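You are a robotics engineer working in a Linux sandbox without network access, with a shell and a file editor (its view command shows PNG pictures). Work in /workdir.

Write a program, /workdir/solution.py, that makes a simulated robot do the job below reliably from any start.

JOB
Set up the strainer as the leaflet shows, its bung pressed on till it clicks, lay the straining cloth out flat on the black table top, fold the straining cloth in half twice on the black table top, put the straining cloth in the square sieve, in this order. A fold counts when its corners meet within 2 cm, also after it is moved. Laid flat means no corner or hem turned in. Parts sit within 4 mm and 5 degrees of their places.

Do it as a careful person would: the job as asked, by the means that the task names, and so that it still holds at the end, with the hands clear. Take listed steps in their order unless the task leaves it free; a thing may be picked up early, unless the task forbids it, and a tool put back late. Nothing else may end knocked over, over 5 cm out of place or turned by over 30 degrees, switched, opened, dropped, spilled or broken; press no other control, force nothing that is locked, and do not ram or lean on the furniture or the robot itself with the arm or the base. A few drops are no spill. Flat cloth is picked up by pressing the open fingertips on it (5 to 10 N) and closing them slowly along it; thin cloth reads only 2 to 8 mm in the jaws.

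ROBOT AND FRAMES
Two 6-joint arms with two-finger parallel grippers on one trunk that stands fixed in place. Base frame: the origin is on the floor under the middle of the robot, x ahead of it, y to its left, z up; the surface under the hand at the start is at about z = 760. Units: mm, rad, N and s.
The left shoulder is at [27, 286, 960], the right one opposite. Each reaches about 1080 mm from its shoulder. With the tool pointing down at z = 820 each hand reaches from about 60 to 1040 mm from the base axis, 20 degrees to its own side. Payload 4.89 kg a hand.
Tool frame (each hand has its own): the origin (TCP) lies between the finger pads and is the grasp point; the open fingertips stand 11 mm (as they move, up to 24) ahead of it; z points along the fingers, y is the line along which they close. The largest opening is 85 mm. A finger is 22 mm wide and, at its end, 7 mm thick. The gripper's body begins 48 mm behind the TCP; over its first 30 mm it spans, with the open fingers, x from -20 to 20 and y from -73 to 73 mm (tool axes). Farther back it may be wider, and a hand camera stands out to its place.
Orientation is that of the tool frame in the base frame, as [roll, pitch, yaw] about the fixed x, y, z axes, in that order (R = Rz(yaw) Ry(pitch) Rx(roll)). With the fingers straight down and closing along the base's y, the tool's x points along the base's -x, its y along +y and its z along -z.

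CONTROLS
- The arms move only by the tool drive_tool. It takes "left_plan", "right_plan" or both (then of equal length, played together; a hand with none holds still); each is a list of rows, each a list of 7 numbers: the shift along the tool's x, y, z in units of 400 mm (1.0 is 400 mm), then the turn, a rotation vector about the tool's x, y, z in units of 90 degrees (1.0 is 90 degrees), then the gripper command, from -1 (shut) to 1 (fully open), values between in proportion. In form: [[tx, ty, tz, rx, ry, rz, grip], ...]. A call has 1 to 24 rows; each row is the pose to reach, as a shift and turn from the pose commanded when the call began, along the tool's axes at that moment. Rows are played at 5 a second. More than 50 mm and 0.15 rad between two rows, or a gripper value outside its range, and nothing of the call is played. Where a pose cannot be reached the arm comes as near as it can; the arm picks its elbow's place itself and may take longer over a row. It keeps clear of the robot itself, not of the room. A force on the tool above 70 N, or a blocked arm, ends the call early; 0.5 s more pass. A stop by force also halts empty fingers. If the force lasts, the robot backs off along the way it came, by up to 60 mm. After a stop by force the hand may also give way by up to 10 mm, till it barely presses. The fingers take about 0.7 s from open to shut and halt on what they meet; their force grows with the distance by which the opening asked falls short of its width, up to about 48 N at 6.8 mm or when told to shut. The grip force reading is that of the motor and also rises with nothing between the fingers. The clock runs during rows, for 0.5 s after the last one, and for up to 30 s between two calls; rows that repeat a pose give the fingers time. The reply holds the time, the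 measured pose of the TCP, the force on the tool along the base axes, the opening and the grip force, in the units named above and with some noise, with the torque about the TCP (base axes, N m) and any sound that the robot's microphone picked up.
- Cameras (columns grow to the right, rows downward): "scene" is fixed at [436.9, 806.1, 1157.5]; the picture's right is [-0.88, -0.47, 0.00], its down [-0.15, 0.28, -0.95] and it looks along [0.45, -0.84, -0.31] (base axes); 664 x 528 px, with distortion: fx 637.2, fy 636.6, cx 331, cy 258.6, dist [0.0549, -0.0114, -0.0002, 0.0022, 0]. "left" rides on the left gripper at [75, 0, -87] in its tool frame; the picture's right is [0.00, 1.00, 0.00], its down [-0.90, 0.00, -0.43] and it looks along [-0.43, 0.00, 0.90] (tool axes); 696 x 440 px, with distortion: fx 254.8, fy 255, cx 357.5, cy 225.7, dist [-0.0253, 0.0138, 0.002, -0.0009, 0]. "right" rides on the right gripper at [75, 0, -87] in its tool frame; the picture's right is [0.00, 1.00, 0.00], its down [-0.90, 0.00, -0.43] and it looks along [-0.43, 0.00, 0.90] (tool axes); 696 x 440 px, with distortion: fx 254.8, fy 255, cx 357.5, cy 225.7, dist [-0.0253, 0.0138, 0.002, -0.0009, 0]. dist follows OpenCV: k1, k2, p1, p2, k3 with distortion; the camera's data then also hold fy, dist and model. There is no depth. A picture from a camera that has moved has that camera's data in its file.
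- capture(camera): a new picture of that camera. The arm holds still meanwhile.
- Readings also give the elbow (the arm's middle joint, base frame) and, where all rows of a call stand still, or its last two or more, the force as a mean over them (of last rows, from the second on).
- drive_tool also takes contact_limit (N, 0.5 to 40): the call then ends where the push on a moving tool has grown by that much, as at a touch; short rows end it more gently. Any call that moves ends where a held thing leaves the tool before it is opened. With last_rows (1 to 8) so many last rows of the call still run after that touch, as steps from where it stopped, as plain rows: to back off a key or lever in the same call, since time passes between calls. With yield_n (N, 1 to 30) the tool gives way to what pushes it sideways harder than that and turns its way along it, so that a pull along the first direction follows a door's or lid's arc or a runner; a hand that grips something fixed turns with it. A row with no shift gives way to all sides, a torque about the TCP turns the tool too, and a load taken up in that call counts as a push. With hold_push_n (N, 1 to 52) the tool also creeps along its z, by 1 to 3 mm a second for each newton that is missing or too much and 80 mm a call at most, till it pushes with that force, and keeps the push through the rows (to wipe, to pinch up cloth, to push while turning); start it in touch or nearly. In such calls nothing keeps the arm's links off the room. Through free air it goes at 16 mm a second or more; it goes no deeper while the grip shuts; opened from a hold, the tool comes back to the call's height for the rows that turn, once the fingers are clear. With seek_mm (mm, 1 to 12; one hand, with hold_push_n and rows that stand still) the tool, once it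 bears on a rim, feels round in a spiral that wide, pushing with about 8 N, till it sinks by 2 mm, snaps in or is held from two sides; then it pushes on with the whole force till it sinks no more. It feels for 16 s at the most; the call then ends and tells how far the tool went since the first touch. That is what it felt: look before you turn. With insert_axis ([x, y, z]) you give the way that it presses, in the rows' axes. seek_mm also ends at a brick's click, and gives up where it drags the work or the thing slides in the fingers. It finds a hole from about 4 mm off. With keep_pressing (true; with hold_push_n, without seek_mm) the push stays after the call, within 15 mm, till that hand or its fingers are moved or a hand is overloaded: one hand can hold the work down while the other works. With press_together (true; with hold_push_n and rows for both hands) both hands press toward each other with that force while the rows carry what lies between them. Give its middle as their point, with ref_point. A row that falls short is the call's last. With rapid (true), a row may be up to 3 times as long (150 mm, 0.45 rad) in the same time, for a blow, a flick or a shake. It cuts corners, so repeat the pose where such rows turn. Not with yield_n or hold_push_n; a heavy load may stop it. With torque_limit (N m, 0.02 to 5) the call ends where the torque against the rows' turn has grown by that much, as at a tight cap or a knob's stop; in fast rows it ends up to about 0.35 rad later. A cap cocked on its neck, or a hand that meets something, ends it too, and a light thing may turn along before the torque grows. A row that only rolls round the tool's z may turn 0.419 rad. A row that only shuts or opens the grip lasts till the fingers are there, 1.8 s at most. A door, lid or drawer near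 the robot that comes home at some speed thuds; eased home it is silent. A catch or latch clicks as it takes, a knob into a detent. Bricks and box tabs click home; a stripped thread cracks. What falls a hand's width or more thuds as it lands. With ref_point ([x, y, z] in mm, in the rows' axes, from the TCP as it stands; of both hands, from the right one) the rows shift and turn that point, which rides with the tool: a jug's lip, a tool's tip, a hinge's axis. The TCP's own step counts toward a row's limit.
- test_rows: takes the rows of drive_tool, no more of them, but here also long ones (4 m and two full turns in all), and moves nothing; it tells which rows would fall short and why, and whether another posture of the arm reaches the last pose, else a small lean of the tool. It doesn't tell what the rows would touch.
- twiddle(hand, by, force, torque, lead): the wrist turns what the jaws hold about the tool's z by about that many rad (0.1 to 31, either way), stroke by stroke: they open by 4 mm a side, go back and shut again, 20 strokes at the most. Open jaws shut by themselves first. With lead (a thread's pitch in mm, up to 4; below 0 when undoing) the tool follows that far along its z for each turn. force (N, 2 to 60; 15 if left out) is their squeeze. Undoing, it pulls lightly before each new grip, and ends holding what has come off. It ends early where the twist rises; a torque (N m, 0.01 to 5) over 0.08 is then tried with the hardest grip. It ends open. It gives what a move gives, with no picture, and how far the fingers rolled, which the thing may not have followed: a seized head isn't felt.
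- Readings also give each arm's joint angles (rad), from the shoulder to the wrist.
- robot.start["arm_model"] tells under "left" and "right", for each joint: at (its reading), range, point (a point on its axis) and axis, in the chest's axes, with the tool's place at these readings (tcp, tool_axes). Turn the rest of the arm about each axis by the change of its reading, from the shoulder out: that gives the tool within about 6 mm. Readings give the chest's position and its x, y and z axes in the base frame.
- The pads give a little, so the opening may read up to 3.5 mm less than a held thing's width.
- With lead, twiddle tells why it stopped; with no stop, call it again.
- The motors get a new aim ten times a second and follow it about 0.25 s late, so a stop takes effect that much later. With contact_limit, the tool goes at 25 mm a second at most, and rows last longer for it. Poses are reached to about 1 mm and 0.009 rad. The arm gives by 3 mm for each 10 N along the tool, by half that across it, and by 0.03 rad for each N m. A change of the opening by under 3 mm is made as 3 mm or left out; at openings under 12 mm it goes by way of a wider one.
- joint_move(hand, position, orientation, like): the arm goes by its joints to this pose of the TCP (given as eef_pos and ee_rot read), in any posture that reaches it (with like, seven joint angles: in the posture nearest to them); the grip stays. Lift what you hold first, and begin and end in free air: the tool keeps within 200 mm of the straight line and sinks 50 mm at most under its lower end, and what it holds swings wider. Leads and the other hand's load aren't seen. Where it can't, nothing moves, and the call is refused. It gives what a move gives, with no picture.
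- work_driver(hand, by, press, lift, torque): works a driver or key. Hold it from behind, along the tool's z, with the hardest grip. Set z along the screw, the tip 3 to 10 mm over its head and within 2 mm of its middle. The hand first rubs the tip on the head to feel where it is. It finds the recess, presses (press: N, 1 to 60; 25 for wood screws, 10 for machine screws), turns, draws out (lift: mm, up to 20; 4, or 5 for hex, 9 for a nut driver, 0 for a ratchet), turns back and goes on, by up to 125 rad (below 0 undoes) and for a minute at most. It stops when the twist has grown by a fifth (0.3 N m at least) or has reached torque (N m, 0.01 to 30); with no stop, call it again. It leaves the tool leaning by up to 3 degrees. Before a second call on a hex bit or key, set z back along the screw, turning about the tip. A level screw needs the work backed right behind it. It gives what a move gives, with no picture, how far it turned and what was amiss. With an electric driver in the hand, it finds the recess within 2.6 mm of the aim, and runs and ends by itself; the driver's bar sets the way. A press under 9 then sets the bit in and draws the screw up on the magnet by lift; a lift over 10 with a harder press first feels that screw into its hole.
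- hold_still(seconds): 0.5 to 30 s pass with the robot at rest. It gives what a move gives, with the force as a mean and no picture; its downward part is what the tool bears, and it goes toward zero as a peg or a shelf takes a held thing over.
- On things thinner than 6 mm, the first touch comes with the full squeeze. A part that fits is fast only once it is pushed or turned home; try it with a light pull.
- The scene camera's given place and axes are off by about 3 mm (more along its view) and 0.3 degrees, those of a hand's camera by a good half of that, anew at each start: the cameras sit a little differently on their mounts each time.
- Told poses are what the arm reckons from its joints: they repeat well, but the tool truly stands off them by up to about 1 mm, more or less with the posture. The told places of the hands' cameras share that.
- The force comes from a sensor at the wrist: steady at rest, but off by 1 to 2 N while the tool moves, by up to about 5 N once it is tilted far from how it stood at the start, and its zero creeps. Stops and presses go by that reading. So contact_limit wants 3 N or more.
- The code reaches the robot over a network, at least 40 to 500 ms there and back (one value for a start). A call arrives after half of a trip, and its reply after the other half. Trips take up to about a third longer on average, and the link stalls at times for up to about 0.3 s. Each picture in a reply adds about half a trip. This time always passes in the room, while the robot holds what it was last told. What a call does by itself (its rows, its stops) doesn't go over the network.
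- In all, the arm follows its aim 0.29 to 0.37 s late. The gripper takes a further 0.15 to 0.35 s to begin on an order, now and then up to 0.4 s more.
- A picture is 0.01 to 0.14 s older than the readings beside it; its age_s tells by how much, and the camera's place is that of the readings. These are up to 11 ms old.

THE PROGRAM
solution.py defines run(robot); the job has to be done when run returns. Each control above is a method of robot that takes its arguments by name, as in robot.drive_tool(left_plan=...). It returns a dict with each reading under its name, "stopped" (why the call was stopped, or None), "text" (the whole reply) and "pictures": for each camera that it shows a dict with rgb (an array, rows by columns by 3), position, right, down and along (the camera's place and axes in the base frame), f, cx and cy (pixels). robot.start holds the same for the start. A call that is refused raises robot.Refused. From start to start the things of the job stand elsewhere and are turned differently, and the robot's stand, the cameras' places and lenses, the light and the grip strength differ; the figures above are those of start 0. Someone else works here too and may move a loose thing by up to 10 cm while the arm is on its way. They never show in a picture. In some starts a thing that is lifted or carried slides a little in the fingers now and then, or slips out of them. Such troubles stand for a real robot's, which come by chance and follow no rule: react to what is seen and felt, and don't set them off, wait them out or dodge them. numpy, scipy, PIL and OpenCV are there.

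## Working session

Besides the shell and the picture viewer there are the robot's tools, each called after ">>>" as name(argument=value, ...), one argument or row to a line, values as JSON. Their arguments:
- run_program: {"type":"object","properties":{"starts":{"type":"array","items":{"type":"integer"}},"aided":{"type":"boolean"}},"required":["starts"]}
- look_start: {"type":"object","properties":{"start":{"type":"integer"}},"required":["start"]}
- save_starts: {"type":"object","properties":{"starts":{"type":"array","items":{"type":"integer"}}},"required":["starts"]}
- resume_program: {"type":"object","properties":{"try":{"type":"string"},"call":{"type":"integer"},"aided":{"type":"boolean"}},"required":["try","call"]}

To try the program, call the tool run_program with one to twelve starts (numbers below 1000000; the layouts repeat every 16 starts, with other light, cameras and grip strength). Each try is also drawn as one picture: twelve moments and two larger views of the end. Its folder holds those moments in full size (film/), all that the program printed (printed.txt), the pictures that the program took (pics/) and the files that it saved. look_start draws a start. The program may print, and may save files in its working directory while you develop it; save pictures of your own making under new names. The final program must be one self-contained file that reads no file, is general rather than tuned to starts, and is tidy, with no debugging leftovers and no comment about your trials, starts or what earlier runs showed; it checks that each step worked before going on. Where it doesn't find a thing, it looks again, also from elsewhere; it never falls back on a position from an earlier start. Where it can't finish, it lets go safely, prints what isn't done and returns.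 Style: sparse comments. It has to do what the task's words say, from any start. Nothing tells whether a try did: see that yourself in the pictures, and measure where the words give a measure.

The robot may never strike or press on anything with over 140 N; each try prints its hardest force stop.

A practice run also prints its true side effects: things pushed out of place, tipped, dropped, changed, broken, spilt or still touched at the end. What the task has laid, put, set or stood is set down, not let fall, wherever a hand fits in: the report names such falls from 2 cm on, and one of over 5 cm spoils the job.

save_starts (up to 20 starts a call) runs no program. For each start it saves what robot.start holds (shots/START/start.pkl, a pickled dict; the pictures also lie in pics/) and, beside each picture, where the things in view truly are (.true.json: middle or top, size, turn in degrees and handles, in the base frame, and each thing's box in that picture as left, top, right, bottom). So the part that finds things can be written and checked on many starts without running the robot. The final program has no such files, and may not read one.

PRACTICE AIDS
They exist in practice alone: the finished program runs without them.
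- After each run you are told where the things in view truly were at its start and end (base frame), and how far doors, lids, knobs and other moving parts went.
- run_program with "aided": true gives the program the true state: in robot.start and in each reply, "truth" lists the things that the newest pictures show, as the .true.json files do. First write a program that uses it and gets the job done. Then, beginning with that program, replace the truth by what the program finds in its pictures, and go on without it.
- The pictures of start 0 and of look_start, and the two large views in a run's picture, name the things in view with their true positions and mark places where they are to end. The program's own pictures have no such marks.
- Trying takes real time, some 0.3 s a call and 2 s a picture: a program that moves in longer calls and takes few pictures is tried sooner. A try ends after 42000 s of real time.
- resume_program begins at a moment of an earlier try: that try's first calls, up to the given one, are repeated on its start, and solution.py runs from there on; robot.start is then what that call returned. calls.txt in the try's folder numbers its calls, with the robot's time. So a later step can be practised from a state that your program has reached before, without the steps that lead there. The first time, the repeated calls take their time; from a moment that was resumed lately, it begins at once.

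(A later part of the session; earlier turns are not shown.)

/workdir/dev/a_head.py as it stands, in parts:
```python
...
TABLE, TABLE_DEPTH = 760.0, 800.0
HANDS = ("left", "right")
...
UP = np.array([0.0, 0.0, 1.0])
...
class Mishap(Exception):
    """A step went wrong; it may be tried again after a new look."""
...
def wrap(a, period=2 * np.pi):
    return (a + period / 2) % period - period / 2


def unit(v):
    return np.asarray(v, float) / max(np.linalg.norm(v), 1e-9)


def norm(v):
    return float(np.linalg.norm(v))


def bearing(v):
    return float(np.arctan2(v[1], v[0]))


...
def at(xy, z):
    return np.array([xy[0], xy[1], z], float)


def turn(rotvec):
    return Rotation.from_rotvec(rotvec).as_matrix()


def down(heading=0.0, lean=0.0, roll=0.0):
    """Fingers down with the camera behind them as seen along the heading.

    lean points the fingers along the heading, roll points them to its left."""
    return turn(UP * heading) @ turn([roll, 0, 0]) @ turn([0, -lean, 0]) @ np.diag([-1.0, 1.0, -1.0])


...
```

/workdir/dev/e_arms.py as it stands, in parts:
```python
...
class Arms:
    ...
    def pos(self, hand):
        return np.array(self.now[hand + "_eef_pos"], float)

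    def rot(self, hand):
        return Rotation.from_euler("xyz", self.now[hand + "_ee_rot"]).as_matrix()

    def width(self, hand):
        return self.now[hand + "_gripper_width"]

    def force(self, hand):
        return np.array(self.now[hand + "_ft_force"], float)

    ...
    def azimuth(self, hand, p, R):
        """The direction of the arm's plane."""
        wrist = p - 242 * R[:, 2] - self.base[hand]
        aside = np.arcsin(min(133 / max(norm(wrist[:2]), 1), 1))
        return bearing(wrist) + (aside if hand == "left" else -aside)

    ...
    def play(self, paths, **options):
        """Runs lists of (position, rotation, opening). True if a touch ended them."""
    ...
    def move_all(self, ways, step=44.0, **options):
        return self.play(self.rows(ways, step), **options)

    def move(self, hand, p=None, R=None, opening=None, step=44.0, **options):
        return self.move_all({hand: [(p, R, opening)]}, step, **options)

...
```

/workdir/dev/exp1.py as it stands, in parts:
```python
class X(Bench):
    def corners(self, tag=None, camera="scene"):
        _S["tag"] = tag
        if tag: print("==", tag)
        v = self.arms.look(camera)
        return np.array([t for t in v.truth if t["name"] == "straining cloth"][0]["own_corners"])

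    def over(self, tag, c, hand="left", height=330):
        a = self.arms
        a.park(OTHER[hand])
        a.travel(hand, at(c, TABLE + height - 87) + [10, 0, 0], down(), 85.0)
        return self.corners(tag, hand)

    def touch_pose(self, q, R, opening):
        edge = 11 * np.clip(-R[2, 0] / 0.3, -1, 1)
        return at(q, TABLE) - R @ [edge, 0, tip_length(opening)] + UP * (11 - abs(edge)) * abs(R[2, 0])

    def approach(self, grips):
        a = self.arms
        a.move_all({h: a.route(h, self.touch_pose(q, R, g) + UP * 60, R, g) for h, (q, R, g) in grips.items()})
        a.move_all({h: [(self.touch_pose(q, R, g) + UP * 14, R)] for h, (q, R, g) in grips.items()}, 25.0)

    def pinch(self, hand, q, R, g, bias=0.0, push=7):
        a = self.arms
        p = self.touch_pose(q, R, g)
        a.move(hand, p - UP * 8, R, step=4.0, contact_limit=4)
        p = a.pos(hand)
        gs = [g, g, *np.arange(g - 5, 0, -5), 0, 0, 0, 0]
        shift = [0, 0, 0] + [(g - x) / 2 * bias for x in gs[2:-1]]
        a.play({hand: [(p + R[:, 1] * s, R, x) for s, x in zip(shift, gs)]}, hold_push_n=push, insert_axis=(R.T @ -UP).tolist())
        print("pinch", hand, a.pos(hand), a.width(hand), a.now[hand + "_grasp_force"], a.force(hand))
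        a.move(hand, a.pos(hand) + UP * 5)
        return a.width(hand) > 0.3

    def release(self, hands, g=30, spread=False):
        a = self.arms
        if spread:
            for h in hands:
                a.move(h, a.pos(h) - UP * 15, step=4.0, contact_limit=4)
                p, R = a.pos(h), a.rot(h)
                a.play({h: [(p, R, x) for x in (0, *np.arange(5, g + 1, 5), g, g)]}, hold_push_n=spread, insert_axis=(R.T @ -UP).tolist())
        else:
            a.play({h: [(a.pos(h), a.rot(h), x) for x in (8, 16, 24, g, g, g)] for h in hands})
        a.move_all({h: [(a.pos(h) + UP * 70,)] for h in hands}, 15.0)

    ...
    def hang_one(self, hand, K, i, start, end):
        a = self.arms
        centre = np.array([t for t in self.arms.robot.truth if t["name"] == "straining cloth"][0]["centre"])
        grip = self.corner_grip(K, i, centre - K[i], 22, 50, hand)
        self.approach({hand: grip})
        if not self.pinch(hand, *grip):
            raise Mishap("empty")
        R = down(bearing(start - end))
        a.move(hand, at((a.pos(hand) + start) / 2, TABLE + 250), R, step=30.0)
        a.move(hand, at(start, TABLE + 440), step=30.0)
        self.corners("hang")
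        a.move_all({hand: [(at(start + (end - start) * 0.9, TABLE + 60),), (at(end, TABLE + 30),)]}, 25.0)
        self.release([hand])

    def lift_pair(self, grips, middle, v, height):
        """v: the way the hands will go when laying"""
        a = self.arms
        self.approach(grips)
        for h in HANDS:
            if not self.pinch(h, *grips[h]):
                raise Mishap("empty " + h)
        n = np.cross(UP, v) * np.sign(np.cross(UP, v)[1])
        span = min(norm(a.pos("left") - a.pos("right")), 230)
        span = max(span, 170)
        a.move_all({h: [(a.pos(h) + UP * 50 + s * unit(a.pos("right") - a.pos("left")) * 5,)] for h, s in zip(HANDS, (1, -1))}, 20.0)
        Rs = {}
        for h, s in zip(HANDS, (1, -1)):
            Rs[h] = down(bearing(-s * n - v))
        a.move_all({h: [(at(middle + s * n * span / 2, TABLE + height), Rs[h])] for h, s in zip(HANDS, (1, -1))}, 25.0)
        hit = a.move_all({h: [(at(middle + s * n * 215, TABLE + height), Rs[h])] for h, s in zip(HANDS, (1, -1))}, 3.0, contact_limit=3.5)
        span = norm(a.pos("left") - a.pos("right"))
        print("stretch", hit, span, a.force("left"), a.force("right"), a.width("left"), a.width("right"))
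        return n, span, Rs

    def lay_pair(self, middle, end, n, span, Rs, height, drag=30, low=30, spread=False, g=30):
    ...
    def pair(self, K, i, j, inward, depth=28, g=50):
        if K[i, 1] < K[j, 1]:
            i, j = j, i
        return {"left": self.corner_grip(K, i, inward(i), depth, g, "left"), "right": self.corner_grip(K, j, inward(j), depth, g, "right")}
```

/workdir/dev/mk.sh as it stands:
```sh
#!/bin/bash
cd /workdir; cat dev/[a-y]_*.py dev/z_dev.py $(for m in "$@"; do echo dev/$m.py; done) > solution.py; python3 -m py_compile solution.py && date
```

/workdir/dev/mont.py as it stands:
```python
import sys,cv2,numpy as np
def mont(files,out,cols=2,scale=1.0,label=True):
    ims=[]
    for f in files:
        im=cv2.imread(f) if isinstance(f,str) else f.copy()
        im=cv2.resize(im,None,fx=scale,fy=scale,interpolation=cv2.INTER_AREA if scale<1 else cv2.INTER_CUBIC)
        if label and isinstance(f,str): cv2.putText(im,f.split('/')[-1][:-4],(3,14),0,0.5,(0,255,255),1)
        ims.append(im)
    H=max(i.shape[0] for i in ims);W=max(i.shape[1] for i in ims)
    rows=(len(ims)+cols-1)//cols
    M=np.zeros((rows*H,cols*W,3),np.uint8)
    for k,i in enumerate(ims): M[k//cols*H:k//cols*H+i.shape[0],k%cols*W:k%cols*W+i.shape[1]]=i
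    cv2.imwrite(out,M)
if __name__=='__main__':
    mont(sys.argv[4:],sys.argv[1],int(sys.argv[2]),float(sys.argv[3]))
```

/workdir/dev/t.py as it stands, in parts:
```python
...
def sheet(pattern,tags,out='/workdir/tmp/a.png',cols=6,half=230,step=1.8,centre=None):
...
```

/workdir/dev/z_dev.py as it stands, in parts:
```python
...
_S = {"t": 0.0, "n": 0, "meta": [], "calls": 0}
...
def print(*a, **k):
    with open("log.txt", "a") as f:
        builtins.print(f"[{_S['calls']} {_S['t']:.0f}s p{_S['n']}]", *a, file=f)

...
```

View /workdir/tmp/a.png

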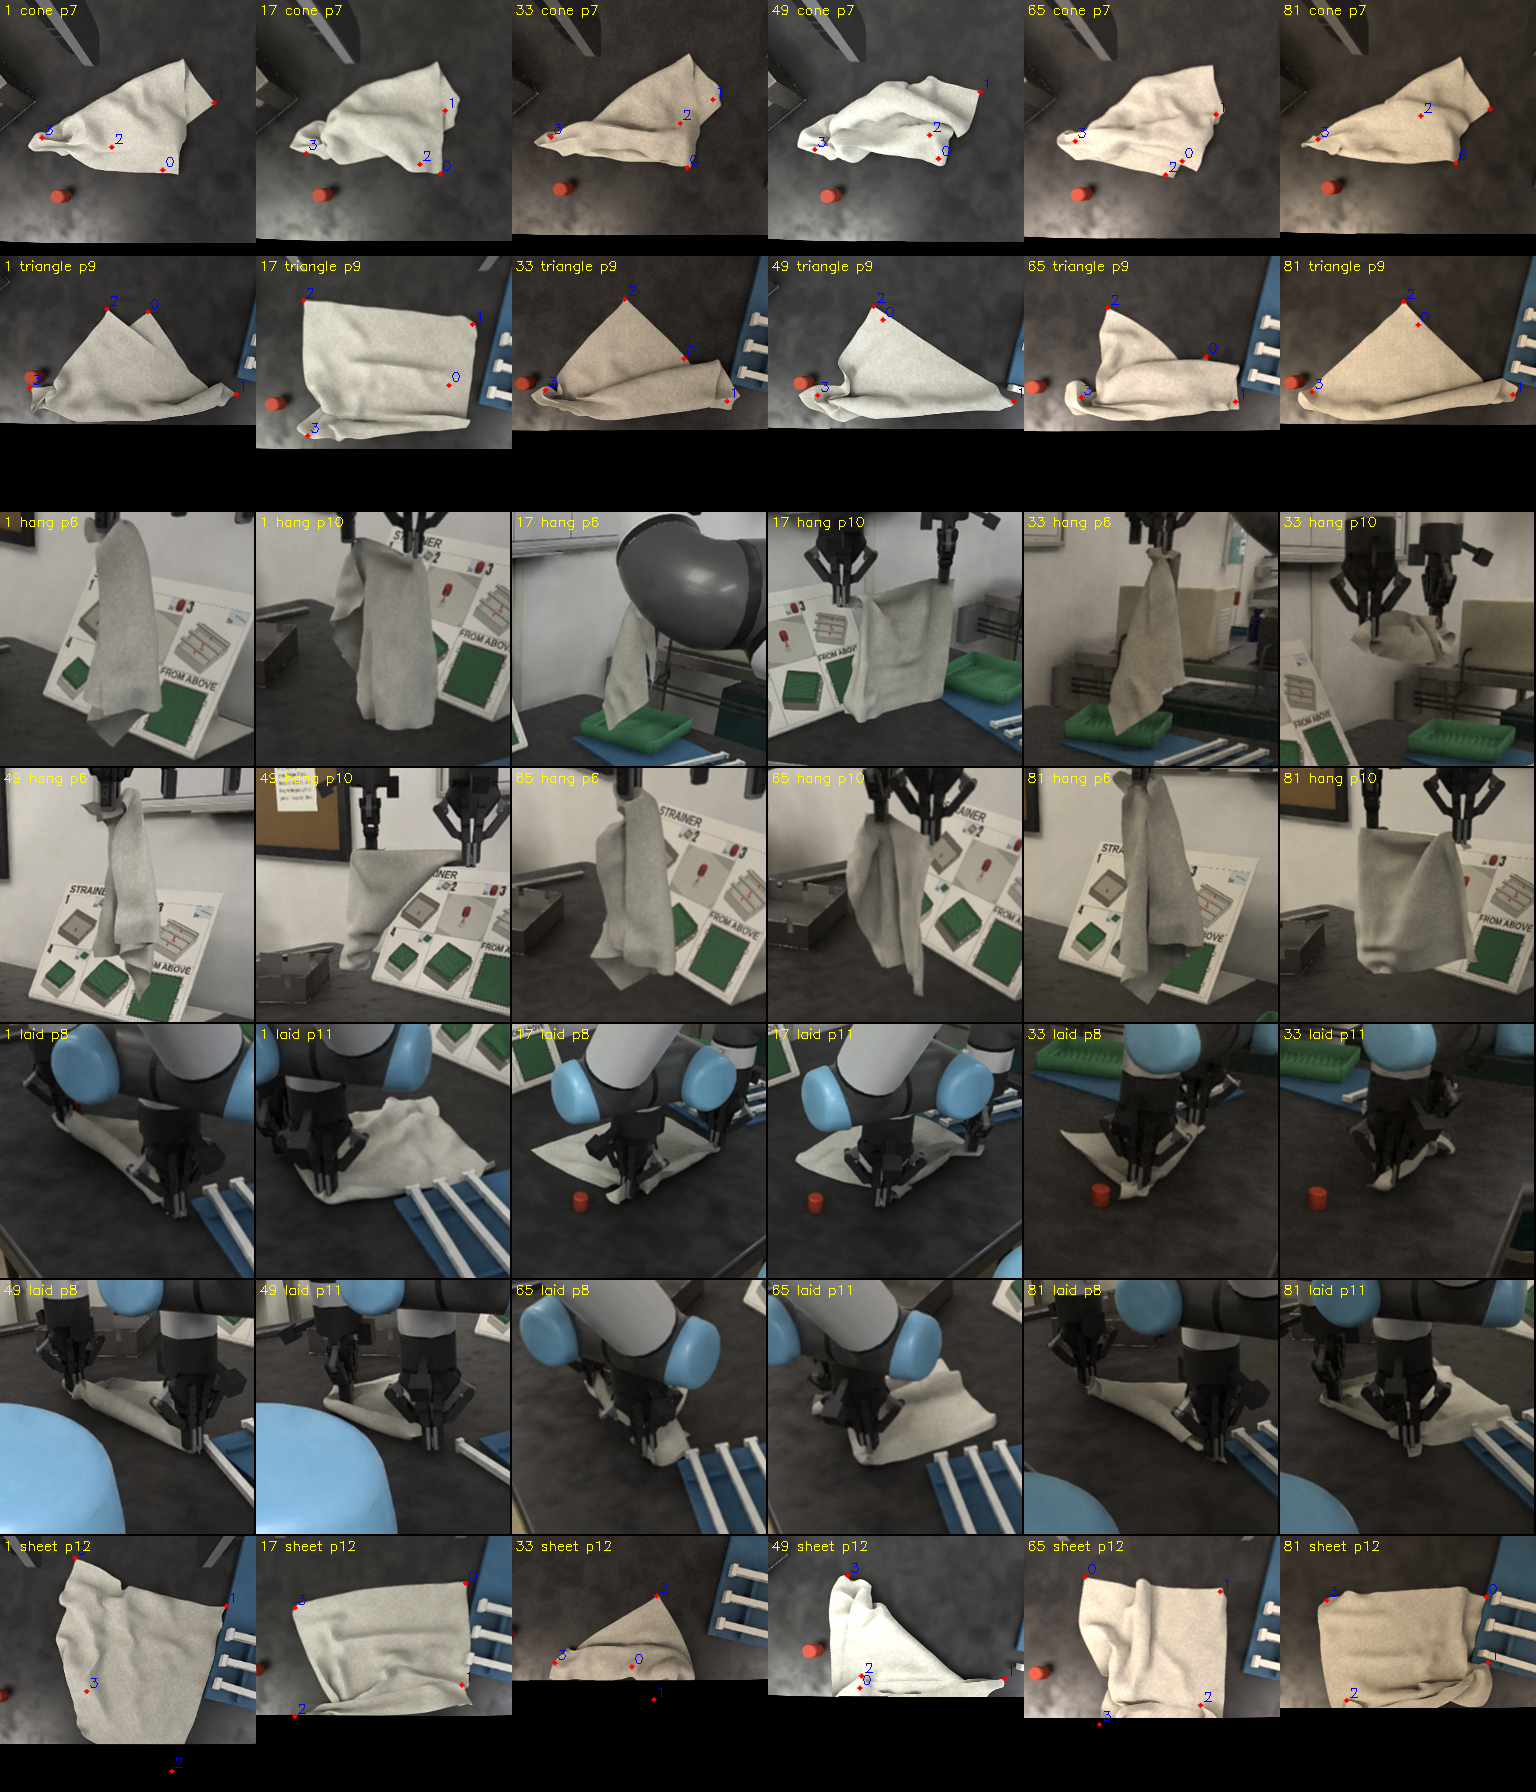

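```bash
cd /workdir
sed -n 7,14p runs/011_start17/calls.txt; sed -n 21,36p runs/011_start17/calls.txt | tr '\n' ';'; grep '>>' runs/011_start17/log.txt | head -5 | cut -c1-250
cat > dev/m2.py <<'E'

def sheet_lay(job, K, i, j, depth, g, spread, centre=np.array([545., 45, 0]), shake=False, drag=30):
    a = job.arms
    inward = lambda k: unit((K[(k + 1) % 4] - K[k]) * [1, 1, 0]) + unit((K[k - 1] - K[k]) * [1, 1, 0])
    v = np.array([np.sign((K[i] + K[j] - K.mean(0) * 2)[0]), 0., 0])
    mid, end = centre - v * 160, centre + v * 130
    n, span, Rs = job.lift_pair(job.pair(K, i, j, inward, depth, g), mid, v, 330)
    job.corners("hang")
    job.lay_pair(mid, end, n, span - 5, Rs, 312, drag, 27, spread=spread, g=g)
    return job.over("sheet", centre - [40, 0, 0], height=380)

def main(robot):
    _S["cloth"] = True
    job = X(robot); a = job.arms
    K = job.corners("start")
    K = sheet_lay(job, K, 0, 3, 28, 50, 0)
    K = sheet_lay(job, K, 1, 2, 22, 40, 4)
E
sed -i 's/gs = \[g, g, \*np.arange(g - 5, 0, -5), 0, 0, 0, 0\]/gs = [g, *np.arange(g - 8, 3, -8), 0, 0, 0]/; s/shift = \[0, 0, 0\] + \[(g - x) \/ 2 \* bias for x in gs\[2:-1\]\]/shift = [(g - x) \/ 2 * bias for x in gs]/' dev/exp1.py; dev/mk.sh exp1 m2
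```

```text
7 12.3 s capture
8 16.4 s drive_tool
9 17.6 s drive_tool
10 19.4 s drive_tool
11 25.4 s drive_tool
12 26.4 s drive_tool
13 29.0 s drive_tool
14 31.5 s drive_tool
21 49.6 s capture;22 53.9 s drive_tool;23 55.1 s drive_tool;24 56.9 s drive_tool;25 61.7 s drive_tool;26 62.8 s drive_tool;27 64.5 s drive_tool;28 69.0 s drive_tool;29 70.0 s drive_tool;30 71.4 s drive_tool;31 74.3 s drive_tool;32 76.7 s drive_tool;33 82.3 s drive_tool;34 83.5 s drive_tool;35 83.7 s capture;36 91.4 s drive_tool;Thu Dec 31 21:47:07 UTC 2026
```

>>> resume_program(
  try="011_start17",
  call=63,
  aided=true,
)

```text
start 17: the program ran to its end; ended at 206 s after 9 calls; force stops 0; side effects: st cloth is still touched; picture: runs/012_start17/film.png
truly, at the start (base frame, mm): straining pan middle [667.0, 469.0, 790.0], turned -141.0 degrees; support bar middle [472.0, -221.0, 781.0], turned -104.0 degrees; support bar middle [516.0, -232.0, 781.0], turned -104.0 degrees; support bar middle [561.0, -243.0, 781.0], turned -104.0 degrees; square sieve middle [766.0, -334.0, 786.0], turned -81.0 degrees; drain bung middle [481.0, 263.0, 772.0], turned 53.0 degrees; straining cloth middle [673.0, 99.0, 778.0], its own corners [[666.0, 79.0, 761.0], [748.0, 36.0, 774.0], [768.0, 136.0, 761.0], [573.0, 140.0, 761.0]], 28% lying open; black table top top [675.0, 150.0, 760.0], turned 0.0 degrees; square sieve top [766.0, -334.0, 772.0], turned -81.0 degrees; sieve board middle [635.0, -261.0, 768.0], turned -104.0 degrees; aluminium guide bar middle [700.0, 680.0, 769.0], turned -2.0 degrees
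truly, at the end (base frame, mm): straining pan middle [667.0, 469.0, 790.0], turned -141.0 degrees; support bar middle [472.0, -221.0, 781.0], turned -104.0 degrees; support bar middle [516.0, -232.0, 781.0], turned -104.0 degrees; support bar middle [561.0, -243.0, 781.0], turned -104.0 degrees; square sieve middle [766.0, -334.0, 786.0], turned -81.0 degrees; drain bung middle [481.0, 263.0, 772.0], turned 53.0 degrees; straining cloth middle [496.0, 43.0, 765.0], its own corners [[651.0, -81.0, 767.0], [439.0, -94.0, 786.0], [409.0, 197.0, 765.0], [590.0, 192.0, 778.0]], 63% lying open; black table top top [675.0, 150.0, 760.0], turned 0.0 degrees; square sieve top [766.0, -334.0, 772.0], turned -81.0 degrees; sieve board middle [635.0, -261.0, 768.0], turned -104.0 degrees; strainer leaflet middle [974.0, 144.0, 893.0], turned -88.0 degrees
<run_path>.Mishap: empty right
```

```bash
cd /workdir; cat runs/012_start17/log.txt | cut -c1-170 | head -8; tail -9 runs/012_start17/calls.txt | tr '\n' ';'; ls runs/012_start17/film; python3 dev/mont.py tmp/a.png 2 1 $(ls runs/012_start17/film/*.png | tail -2)
```

```text
[0 0s p0] == start
[1 0s p1]    truth [[635, -112, 765], [456, -97, 781], [399, 191, 769], [593, 194, 761]] 789.0 0.66 [180 293 194 308]
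[5 188s p1] pinch left [575.4 172.4 785.7] 2.1 27.0 [-1.3 -0.1  8.8]
[8 205s p1] pinch right [615.5 -93.2 785.6] 0.0 0.6 [0.2 0.8 6.4]
[9 206s p1] Traceback (most recent call last):
  File "solution.py", line 1452, in run
    main(Spy(robot))
    ~~~~^^^^^^^^^^^^
64 171.8 s capture;65 176.9 s drive_tool;66 178.2 s drive_tool;67 179.9 s drive_tool;68 188.2 s drive_tool;69 189.2 s drive_tool;70 190.6 s drive_tool;71 204.8 s drive_tool;72 205.8 s drive_tool;00_0s.png
01_12s.png
02_32s.png
03_46s.png
04_62s.png
05_74s.png
06_97s.png
07_124s.png
08_141s.png
09_159s.png
10_188s.png
11_206s.png
```

View /workdir/tmp/a.png

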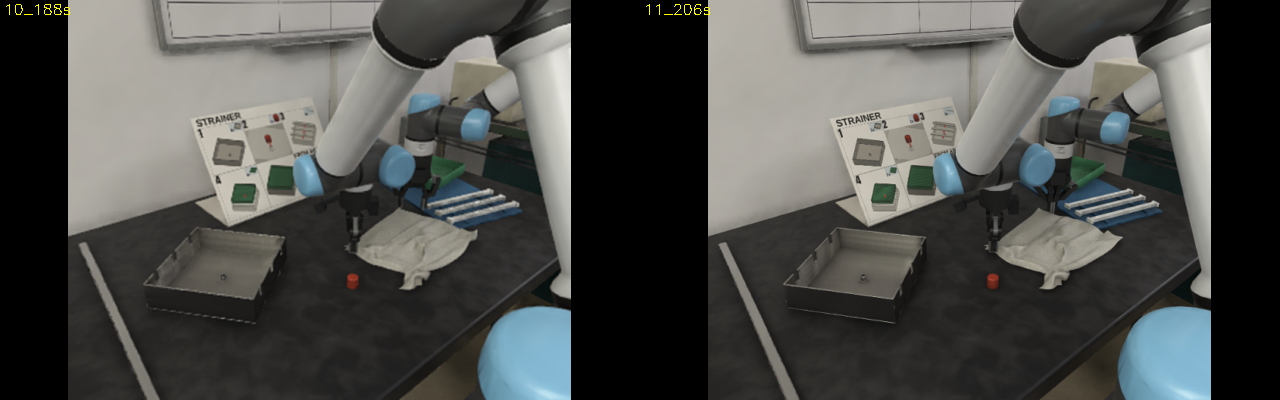

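```bash
cd /workdir; python3 - <<'E'
import re
s=open('dev/exp1.py').read()
a=s.index("    def pinch(");b=s.index("    def release(")
s=s[:a]+'''    def pinch(self, grips, drift=None, push=7, rate=4.0):
        a = self.arms
        a.move_all({h: [(self.touch_pose(q, R, g) - UP * 8, R)] for h, (q, R, g) in grips.items()}, 4.0, contact_limit=4)
        paths = {}
        for h, (q, R, g) in grips.items():
            p = a.pos(h)
            gs = [g] * 4 + list(np.arange(g - rate, 12.5, -rate)) + [0] * 5
            d = np.zeros(3) if drift is None else drift[h]
            paths[h] = [(p + d * (g - x) / g + R[:, 0] * 0.3 * (k % 2) * (k < len(gs) - 2), R, x) for k, x in enumerate(gs)]
        a.play(paths, hold_push_n=push, insert_axis=(R.T @ -UP).tolist())
        for h in grips: print("pinch", h, a.pos(h), a.width(h), a.now[h + "_grasp_force"], a.force(h))
        a.move_all({h: [(a.pos(h) + UP * 8,)] for h in grips})
        return all(a.width(h) > 0.3 for h in grips)

'''+s[b:]
s=s.replace('''        if not self.pinch(hand, *grip):''','''        if not self.pinch({hand: grip}):''')
s=s.replace('''        for h in HANDS:
            if not self.pinch(h, *grips[h]):
                raise Mishap("empty " + h)
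''','''        d = unit(at(grips["right"][0] - grips["left"][0], 0))
        if not self.pinch(grips, {"left": d * 12, "right": -d * 12}):
            raise Mishap("empty")
''')
s=s.replace('''            for h in hands:
                a.move(h, a.pos(h) - UP * 15, step=4.0, contact_limit=4)
                p, R = a.pos(h), a.rot(h)
                a.play({h: [(p, R, x) for x in (0, *np.arange(5, g + 1, 5), g, g)]}, hold_push_n=spread, insert_axis=(R.T @ -UP).tolist())
''','''            a.move_all({h: [(a.pos(h) - UP * 15,)] for h in hands}, 4.0, contact_limit=4)
            gs = (0, 0, 0, *np.arange(13, g + 1, 4), g, g, g)
            a.play({h: [(a.pos(h) + a.rot(h)[:, 0] * 0.3 * (k % 2), a.rot(h), x) for k, x in enumerate(gs)] for h in hands}, hold_push_n=spread)
            print("spread", [(a.width(h), a.force(h)) for h in hands])
''').replace("for x in (8, 16, 24, g, g, g)]","for x in (14, g, g)]")
open('dev/exp1.py','w').write(s)
E
dev/mk.sh exp1 m2
```

```text
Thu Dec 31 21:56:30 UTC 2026
```

>>> resume_program(
  try="011_start17",
  call=63,
  aided=true,
)

```text
start 17: the program ran to its end; ended at 256 s after 35 calls; force stops 0; side effects: none; picture: runs/013_start17/film.png
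truly, at the start (base frame, mm): straining pan middle [667.0, 469.0, 790.0], turned -141.0 degrees; support bar middle [472.0, -221.0, 781.0], turned -104.0 degrees; support bar middle [516.0, -232.0, 781.0], turned -104.0 degrees; support bar middle [561.0, -243.0, 781.0], turned -104.0 degrees; square sieve middle [766.0, -334.0, 786.0], turned -81.0 degrees; drain bung middle [481.0, 263.0, 772.0], turned 53.0 degrees; straining cloth middle [673.0, 99.0, 778.0], its own corners [[666.0, 79.0, 761.0], [748.0, 36.0, 774.0], [768.0, 136.0, 761.0], [573.0, 140.0, 761.0]], 28% lying open; black table top top [675.0, 150.0, 760.0], turned 0.0 degrees; square sieve top [766.0, -334.0, 772.0], turned -81.0 degrees; sieve board middle [635.0, -261.0, 768.0], turned -104.0 degrees; aluminium guide bar middle [700.0, 680.0, 769.0], turned -2.0 degrees
truly, at the end (base frame, mm): straining pan middle [667.0, 469.0, 790.0], turned -141.0 degrees; support bar middle [472.0, -221.0, 781.0], turned -104.0 degrees; support bar middle [516.0, -232.0, 781.0], turned -104.0 degrees; support bar middle [561.0, -243.0, 781.0], turned -104.0 degrees; square sieve middle [766.0, -334.0, 786.0], turned -81.0 degrees; drain bung middle [481.0, 263.0, 772.0], turned 53.0 degrees; straining cloth middle [534.0, 23.0, 764.0], its own corners [[665.0, -139.0, 761.0], [375.0, -109.0, 761.0], [395.0, 182.0, 768.0], [699.0, 153.0, 765.0]], 88% lying open; black table top top [675.0, 150.0, 760.0], turned 0.0 degrees; square sieve top [766.0, -334.0, 772.0], turned -81.0 degrees; sieve board middle [635.0, -261.0, 768.0], turned -104.0 degrees
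```

```bash
cd /workdir; cat runs/013_start17/log.txt | cut -c1-170 | head -40; python3 -c "
exec(open('dev/t.py').read())
sheet('013_*',['hang','laid','sheet'],cols=4,step=1.2)"
```

```text
[0 0s p0] == start
[1 0s p1]    truth [[635, -112, 765], [456, -97, 781], [399, 191, 769], [593, 194, 761]] 789.0 0.66 [180 293 194 308]
[5 185s p1] pinch left [577.4 160.9 785.7] 2.1 49.3 [1.  0.8 6.4]
[5 185s p1] pinch right [613.9 -80.7 785.9] 2.1 48.6 [-0.4 -0.2  8.5]
[9 193s p1] stretch True 250.30193766729013 [ 0.  -3.3  1.5] [ 0.2  2.5 -0.4] 2.1 2.1
[9 193s p1] == hang
[10 193s p2]    truth [[406, -101, 1066], [385, -73, 812], [354, 215, 824], [401, 188, 1080]] 1081.0 0.16 [256 289 261 289]
[12 200s p2] laid [ 0.5 -1.2  0.9] [0.3 0.4 0. ]
[12 200s p2] == laid
[13 200s p3]    truth [[697, -99, 764], [423, -69, 761], [406, 215, 761], [691, 186, 778]] 781.0 0.84 [275 284 286 285]
[17 214s p3] == sheet
[18 214s p4]    truth [[697, -98, 765], [423, -69, 761], [405, 215, 761], [700, 176, 775]] 781.0 0.86 [275 284 297 274]
[22 229s p4] pinch left [421.1 187.  785.5] 2.3 8.3 [-2.1  1.2 17.2]
[22 229s p4] pinch right [438.5 -42.5 785.6] 1.7 48.6 [ 1.8 -1.   6.4]
[26 237s p4] stretch True 233.8009623590117 [ 0.5 -2.1  0. ] [ 0.7  2.1 -0.6] 2.3 1.7
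[26 237s p4] == hang
[27 237s p5]    truth [[729, -118, 803], [680, -96, 1060], [689, 179, 1077], [735, 162, 796]] 1079.0 0.15 [262 275 285 280]
[28 243s p5] laid [-0.3 -1.4  0.7] [ 0.6  0.4 -0.2]
[28 243s p5] == laid
[29 243s p6]    truth [[666, -139, 761], [385, -98, 761], [398, 175, 777], [699, 154, 764]] 782.0 0.81 [283 273 302 294]
[31 248s p6] spread [(39.9, array([-0.2, -0.3,  3.4])), (39.9, array([-0.1, -0.5,  3.2]))]
[34 256s p6] == sheet
[35 256s p7]    truth [[665, -139, 761], [375, -109, 761], [395, 182, 768], [699, 153, 765]] 776.0 0.88 [291 291 305 294]
```

View /workdir/tmp/a.png

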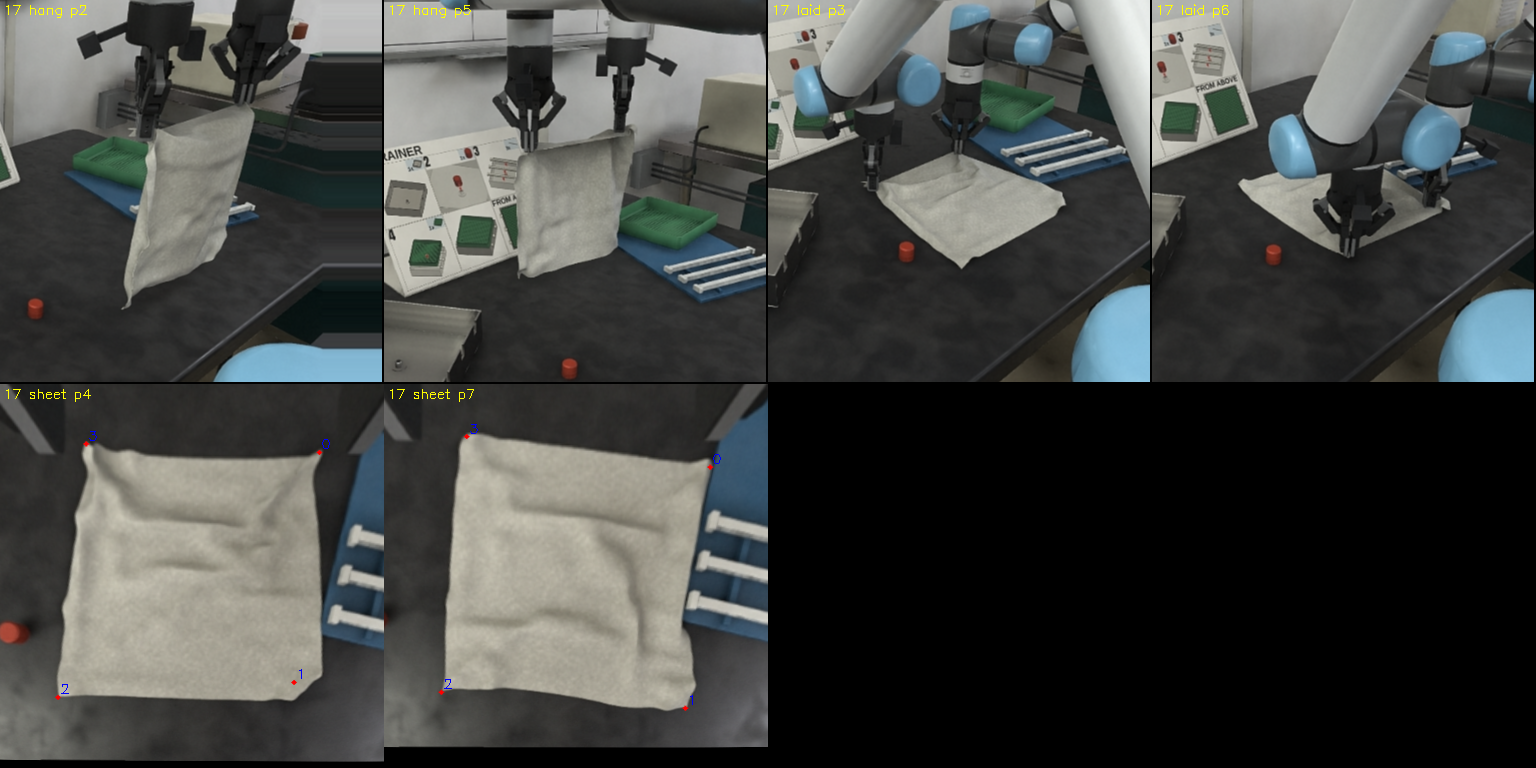

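```bash
cd /workdir
cat >> dev/exp1.py <<'E'
    def drag(self, moves, push=4, g=0.0):
        """moves: {hand: (from, to)}"""
        a = self.arms
        grips = {}
        for h, (q, r) in moves.items():
            heading = bearing(np.array(q) - np.array(r))
            if abs(wrap(heading - a.azimuth(h, at(q, 790), down()))) > 2.6: heading += np.pi
            grips[h] = (q, down(heading), g)
        self.approach(grips)
        a.move_all({h: [(self.touch_pose(q, R, g) - UP * 8, R)] for h, (q, R, g) in grips.items()}, 4.0, contact_limit=4)
        n = int(max(norm(r[:2] - q[:2]) for q, r in moves.values()) / 3) + 1
        a.play({h: [(a.pos(h) + at(r[:2] - q[:2], 0) * f, a.rot(h), g) for f in np.r_[0, 0, np.linspace(0, 1, n + 1)]] for h, (q, r) in moves.items()}, hold_push_n=push)
        print("drag", [a.force(h) for h in moves])
        a.move_all({h: [(a.pos(h) + UP * 50,)] for h in moves}, 15.0)

E
cat > dev/m2.py <<'E'

def main(robot):
    _S["cloth"] = True
    job = X(robot); a = job.arms
    K = job.corners("start")
    for i, j in ((3, 1), (2, 0)):
        d = unit((K[i] - K[j]) * [1, 1, 0])
        job.drag({"left": (K[i] - d * 38, K[i] - d * 18), "right": (K[j] + d * 38, K[j] + d * 18)})
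        K = job.corners("s")
    K = job.over("sheet", [505, 30], height=380)
E
dev/mk.sh exp1 m2
```

```text
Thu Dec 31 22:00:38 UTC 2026
```

>>> resume_program(
  try="013_start17",
  call=98,
  aided=true,
)

```text
start 17: the program ran to its end; ended at 288 s after 16 calls; force stops 0; side effects: none; picture: runs/014_start17/film.png
truly, at the start (base frame, mm): straining pan middle [667.0, 469.0, 790.0], turned -141.0 degrees; support bar middle [472.0, -221.0, 781.0], turned -104.0 degrees; support bar middle [516.0, -232.0, 781.0], turned -104.0 degrees; support bar middle [561.0, -243.0, 781.0], turned -104.0 degrees; square sieve middle [766.0, -334.0, 786.0], turned -81.0 degrees; drain bung middle [481.0, 263.0, 772.0], turned 53.0 degrees; straining cloth middle [673.0, 99.0, 778.0], its own corners [[666.0, 79.0, 761.0], [748.0, 36.0, 774.0], [768.0, 136.0, 761.0], [573.0, 140.0, 761.0]], 28% lying open; black table top top [675.0, 150.0, 760.0], turned 0.0 degrees; square sieve top [766.0, -334.0, 772.0], turned -81.0 degrees; sieve board middle [635.0, -261.0, 768.0], turned -104.0 degrees; aluminium guide bar middle [700.0, 680.0, 769.0], turned -2.0 degrees
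truly, at the end (base frame, mm): straining pan middle [667.0, 469.0, 790.0], turned -141.0 degrees; support bar middle [472.0, -221.0, 781.0], turned -104.0 degrees; support bar middle [516.0, -232.0, 781.0], turned -104.0 degrees; support bar middle [561.0, -243.0, 781.0], turned -104.0 degrees; square sieve middle [766.0, -334.0, 786.0], turned -81.0 degrees; drain bung middle [481.0, 263.0, 772.0], turned 53.0 degrees; straining cloth middle [536.0, 31.0, 763.0], its own corners [[665.0, -139.0, 761.0], [378.0, -111.0, 761.0], [391.0, 203.0, 763.0], [701.0, 160.0, 766.0]], 93% lying open; black table top top [675.0, 150.0, 760.0], turned 0.0 degrees; square sieve top [766.0, -334.0, 772.0], turned -81.0 degrees; sieve board middle [635.0, -261.0, 768.0], turned -104.0 degrees
```

```bash
cd /workdir; cat runs/014_start17/log.txt | cut -c1-170 | head -40; tail -1 runs/014_start17/calls.txt; python3 -c "
exec(open('dev/t.py').read())
sheet('014_*',['sheet'],cols=4,step=1.0)"
```

```text
[0 0s p0] == start
[1 0s p1]    truth [[665, -139, 761], [375, -109, 761], [395, 182, 768], [699, 153, 765]] 776.0 0.88 [291 291 305 294]
[5 267s p1] drag [array([-1.6, -1.6,  3.7]), array([1.3, 1.1, 2.8])]
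[6 269s p1] == s
[7 269s p2]    truth [[665, -136, 761], [367, -117, 761], [402, 189, 767], [708, 162, 768]] 776.0 0.9 [298 308 307 301]
[11 279s p2] drag [array([ 0.9, -1.5,  3.9]), array([-0.1,  1.6,  3.6])]
[12 280s p2] == s
[13 280s p3]    truth [[665, -139, 761], [378, -111, 761], [391, 203, 763], [701, 160, 766]] 777.0 0.93 [288 314 312 301]
[15 288s p3] == sheet
[16 288s p4]    truth [[665, -139, 761], [378, -111, 761], [391, 203, 763], [701, 160, 766]] 777.0 0.93 [288 314 312 301]
114 288.0 s capture
```

View /workdir/tmp/a.png

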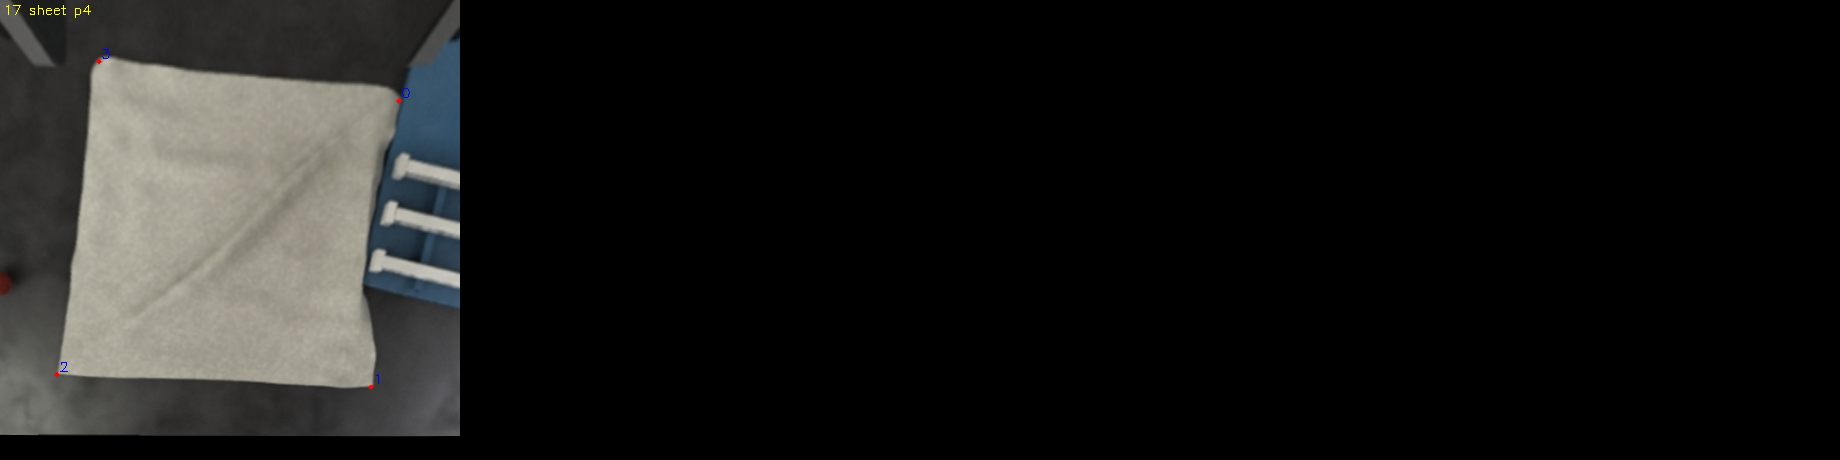

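```bash
cd /workdir; cat >> dev/exp1.py <<'E'
    def fold(self, grips, ends, u, apex=0.9, low=6, g=24, after=0.0):
        """grips {hand:(q,R,g)}; ends {hand:(q,R)}: where the fingertips end"""
        a = self.arms
        self.approach(grips)
        drift = None
        if len(grips) == 2:
            d = unit(at(grips["right"][0] - grips["left"][0], 0))
            drift = {"left": d * self.drift, "right": -d * self.drift}
        if not self.pinch(grips, drift):
            raise Mishap("empty")
        ways = {}
        for h in grips:
            R0, (q1, R1) = a.rot(h), ends[h]
            t0 = a.pos(h) + R0[:, 2] * 24
            t1 = at(q1, TABLE + low + 11 * abs(R1[2, 0]) + 8 * abs(R1[2, 1]))
            rv = Rotation.from_matrix(R1 @ R0.T).as_rotvec()
            L = norm((t1 - t0)[:2]) / 2
            ways[h] = []
            for f in np.linspace(0, 1, 25)[1:]:
                R = turn(rv * np.clip(f * 1.25, 0, 1)) @ R0
                hump = 0.5 * (1 - abs(2 * f - 1)) + 0.5 * np.sin(np.pi * f)
                ways[h].append((t0 + (t1 - t0) * f + UP * hump * apex * L - R[:, 2] * 24, R, 0.0))
        a.play({h: w[:12] for h, w in ways.items()})
        self.corners("mid")
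        a.play({h: w[12:] for h, w in ways.items()})
        print("end", [a.force(h) for h in grips], [a.pos(h) - ways[h][-1][0] for h in grips])
        self.corners("laid")
        a.play({h: [(a.pos(h), a.rot(h), x) for x in (14, g, g)] for h in grips})
        a.move_all({h: [(a.pos(h) - a.rot(h)[:, 2] * 45 + u * after,), (a.pos(h) - a.rot(h)[:, 2] * 45 + UP * 60 + u * after,)] for h in grips}, 15.0)

def gaps(K, pairs):
    print("GAPS", [(K[i] - K[j]).astype(int).tolist() for i, j in pairs])

def inwards(K, k):
    return unit(unit((K[(k + 1) % 4] - K[k]) * [1, 1, 0]) + unit((K[k - 1] - K[k]) * [1, 1, 0]))
E
cat > dev/m2.py <<'E'

def main(robot):
    _S["cloth"] = True
    job = X(robot); a = job.arms
    K = job.corners("start")
    s = np.array([0, 28., 0])
    job.drag({"left": (K[2] + inwards(K, 2) * 38, K[2] + inwards(K, 2) * 38 + s * 0.8), "right": (K[3] + inwards(K, 3) * 38, K[3] + inwards(K, 3) * 38 + s * 1.5)})
    K = job.corners("s")
    for i, j in ((3, 1), (2, 0), (3, 1)):
        d = unit((K[i] - K[j]) * [1, 1, 0])
        job.drag({"left": (K[i] - d * 38, K[i] - d * 28), "right": (K[j] + d * 38, K[j] + d * 28)})
        K = job.corners("s")
    K = job.over("sheet", [505, 30], height=380)
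E
dev/mk.sh exp1 m2
```

```text
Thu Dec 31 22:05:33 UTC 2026
```

>>> resume_program(
  try="014_start17",
  call=114,
  aided=true,
)

```text
start 17: the program ran to its end; ended at 344 s after 28 calls; force stops 0; side effects: none; picture: runs/015_start17/film.png
truly, at the start (base frame, mm): straining pan middle [667.0, 469.0, 790.0], turned -141.0 degrees; support bar middle [472.0, -221.0, 781.0], turned -104.0 degrees; support bar middle [516.0, -232.0, 781.0], turned -104.0 degrees; support bar middle [561.0, -243.0, 781.0], turned -104.0 degrees; square sieve middle [766.0, -334.0, 786.0], turned -81.0 degrees; drain bung middle [481.0, 263.0, 772.0], turned 53.0 degrees; straining cloth middle [673.0, 99.0, 778.0], its own corners [[666.0, 79.0, 761.0], [748.0, 36.0, 774.0], [768.0, 136.0, 761.0], [573.0, 140.0, 761.0]], 28% lying open; black table top top [675.0, 150.0, 760.0], turned 0.0 degrees; square sieve top [766.0, -334.0, 772.0], turned -81.0 degrees; sieve board middle [635.0, -261.0, 768.0], turned -104.0 degrees; aluminium guide bar middle [700.0, 680.0, 769.0], turned -2.0 degrees
truly, at the end (base frame, mm): straining pan middle [667.0, 469.0, 790.0], turned -141.0 degrees; support bar middle [472.0, -221.0, 781.0], turned -104.0 degrees; support bar middle [516.0, -232.0, 781.0], turned -104.0 degrees; support bar middle [561.0, -243.0, 781.0], turned -104.0 degrees; square sieve middle [766.0, -334.0, 786.0], turned -81.0 degrees; drain bung middle [481.0, 263.0, 772.0], turned 53.0 degrees; straining cloth middle [544.0, 64.0, 761.0], its own corners [[686.0, -96.0, 762.0], [379.0, -85.0, 761.0], [397.0, 226.0, 765.0], [710.0, 208.0, 764.0]], 97% lying open; black table top top [675.0, 150.0, 760.0], turned 0.0 degrees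; square sieve top [766.0, -334.0, 772.0], turned -81.0 degrees; sieve board middle [635.0, -261.0, 768.0], turned -104.0 degrees
```

```bash
cd /workdir; cat runs/015_start17/log.txt | grep -v == | cut -c1-170 | head -40; tail -1 runs/015_start17/calls.txt
```

```text
[1 0s p1]    truth [[665, -139, 761], [378, -111, 761], [391, 203, 763], [701, 160, 766]] 777.0 0.93 [288 314 312 301]
[5 300s p1] drag [array([-0.2, -0.6,  3.9]), array([ 0.5, -0.7,  3. ])]
[7 302s p2]    truth [[683, -104, 761], [377, -89, 761], [388, 223, 765], [700, 203, 767]] 776.0 0.98 [306 312 312 307]
[11 312s p2] drag [array([-1.4, -1.6,  4. ]), array([0.9, 1.3, 5.2])]
[13 314s p3]    truth [[685, -96, 762], [379, -86, 761], [397, 223, 766], [708, 207, 766]] 775.0 0.97 [306 309 311 303]
[17 323s p3] drag [array([ 1.7, -1.2,  5.3]), array([-0.5,  0.8,  4.2])]
[19 325s p4]    truth [[690, -101, 761], [381, -84, 761], [392, 228, 764], [705, 205, 764]] 774.0 0.97 [309 312 313 306]
[23 334s p4] drag [array([-0.5, -1.9,  3. ]), array([1.6, 0.8, 5. ])]
[25 335s p5]    truth [[686, -96, 762], [379, -85, 761], [397, 226, 765], [710, 208, 764]] 774.0 0.97 [307 311 313 304]
[28 344s p6]    truth [[686, -96, 762], [379, -85, 761], [397, 226, 765], [710, 208, 764]] 774.0 0.97 [307 311 313 304]
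142 344.2 s capture
```

```bash
cd /workdir
cat > dev/m3.py <<'E'

def main(robot):
    _S["cloth"] = True
    job = X(robot); a = job.arms
    K = job.corners("start")
    u = unit((K[1] + K[2] - K[0] - K[3]) * [1, 1, 0])
    axis = np.cross(-u, UP)
    grips, ends = {}, {}
    for h, i, j in (("left", 3, 2), ("right", 0, 1)):
        w = unit((K[3 - i] - K[i]) * [1, 1, 0])
        if VAR == 1:
            job.drift = 10
            R = down(bearing(u + w))
            grips[h] = (K[i] + (u + w) * 17, R, 44)
            ends[h] = (K[j] + (w - u) * 17 + w * 8, turn(axis * 0.87) @ R)
        if VAR == 2:
            job.drift = 17
            grips[h] = (K[i] + u * 14 + w * 24, down(bearing(-u), -0.7), 36)
            ends[h] = (K[j] - u * 14 + w * 38, down(bearing(-u), 0.55))
        if VAR == 3:
            job.drift = 0
            R = down(bearing(w))
            grips[h] = (K[i] + u * 16 + w * 15, R, 36)
            ends[h] = (K[j] - u * 16 + w * 15, turn(axis * 0.75) @ R)
    job.fold(grips, ends, u)
    K = job.over("fold", [470, 60], height=260)
    gaps(K, [(3, 2), (0, 1)])
E
for v in 1 2 3; do echo "VAR = $v" > dev/v$v.py; done; dev/mk.sh exp1 v1 m3
```

```text
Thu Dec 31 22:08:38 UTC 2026
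```

>>> resume_program(
  try="015_start17",
  call=142,
  aided=true,
)

```text
start 17: the program ran to its end; ended at 380 s after 15 calls; force stops 0; side effects: none; picture: runs/016_start17/film.png
truly, at the start (base frame, mm): straining pan middle [667.0, 469.0, 790.0], turned -141.0 degrees; support bar middle [472.0, -221.0, 781.0], turned -104.0 degrees; support bar middle [516.0, -232.0, 781.0], turned -104.0 degrees; support bar middle [561.0, -243.0, 781.0], turned -104.0 degrees; square sieve middle [766.0, -334.0, 786.0], turned -81.0 degrees; drain bung middle [481.0, 263.0, 772.0], turned 53.0 degrees; straining cloth middle [673.0, 99.0, 778.0], its own corners [[666.0, 79.0, 761.0], [748.0, 36.0, 774.0], [768.0, 136.0, 761.0], [573.0, 140.0, 761.0]], 28% lying open; black table top top [675.0, 150.0, 760.0], turned 0.0 degrees; square sieve top [766.0, -334.0, 772.0], turned -81.0 degrees; sieve board middle [635.0, -261.0, 768.0], turned -104.0 degrees; aluminium guide bar middle [700.0, 680.0, 769.0], turned -2.0 degrees
truly, at the end (base frame, mm): straining pan middle [667.0, 469.0, 790.0], turned -141.0 degrees; support bar middle [472.0, -221.0, 781.0], turned -104.0 degrees; support bar middle [516.0, -232.0, 781.0], turned -104.0 degrees; support bar middle [561.0, -243.0, 781.0], turned -104.0 degrees; square sieve middle [766.0, -334.0, 786.0], turned -81.0 degrees; drain bung middle [481.0, 263.0, 772.0], turned 53.0 degrees; straining cloth middle [451.0, 72.0, 764.0], its own corners [[402.0, -72.0, 797.0], [382.0, -76.0, 761.0], [414.0, 231.0, 767.0], [440.0, 210.0, 776.0]], 44% lying open; black table top top [675.0, 150.0, 760.0], turned 0.0 degrees; square sieve top [766.0, -334.0, 772.0], turned -81.0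 degrees; sieve board middle [635.0, -261.0, 768.0], turned -104.0 degrees
```

```bash
cd /workdir; dev/mk.sh exp1 v2 m3
```

```text
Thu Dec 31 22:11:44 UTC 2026
```

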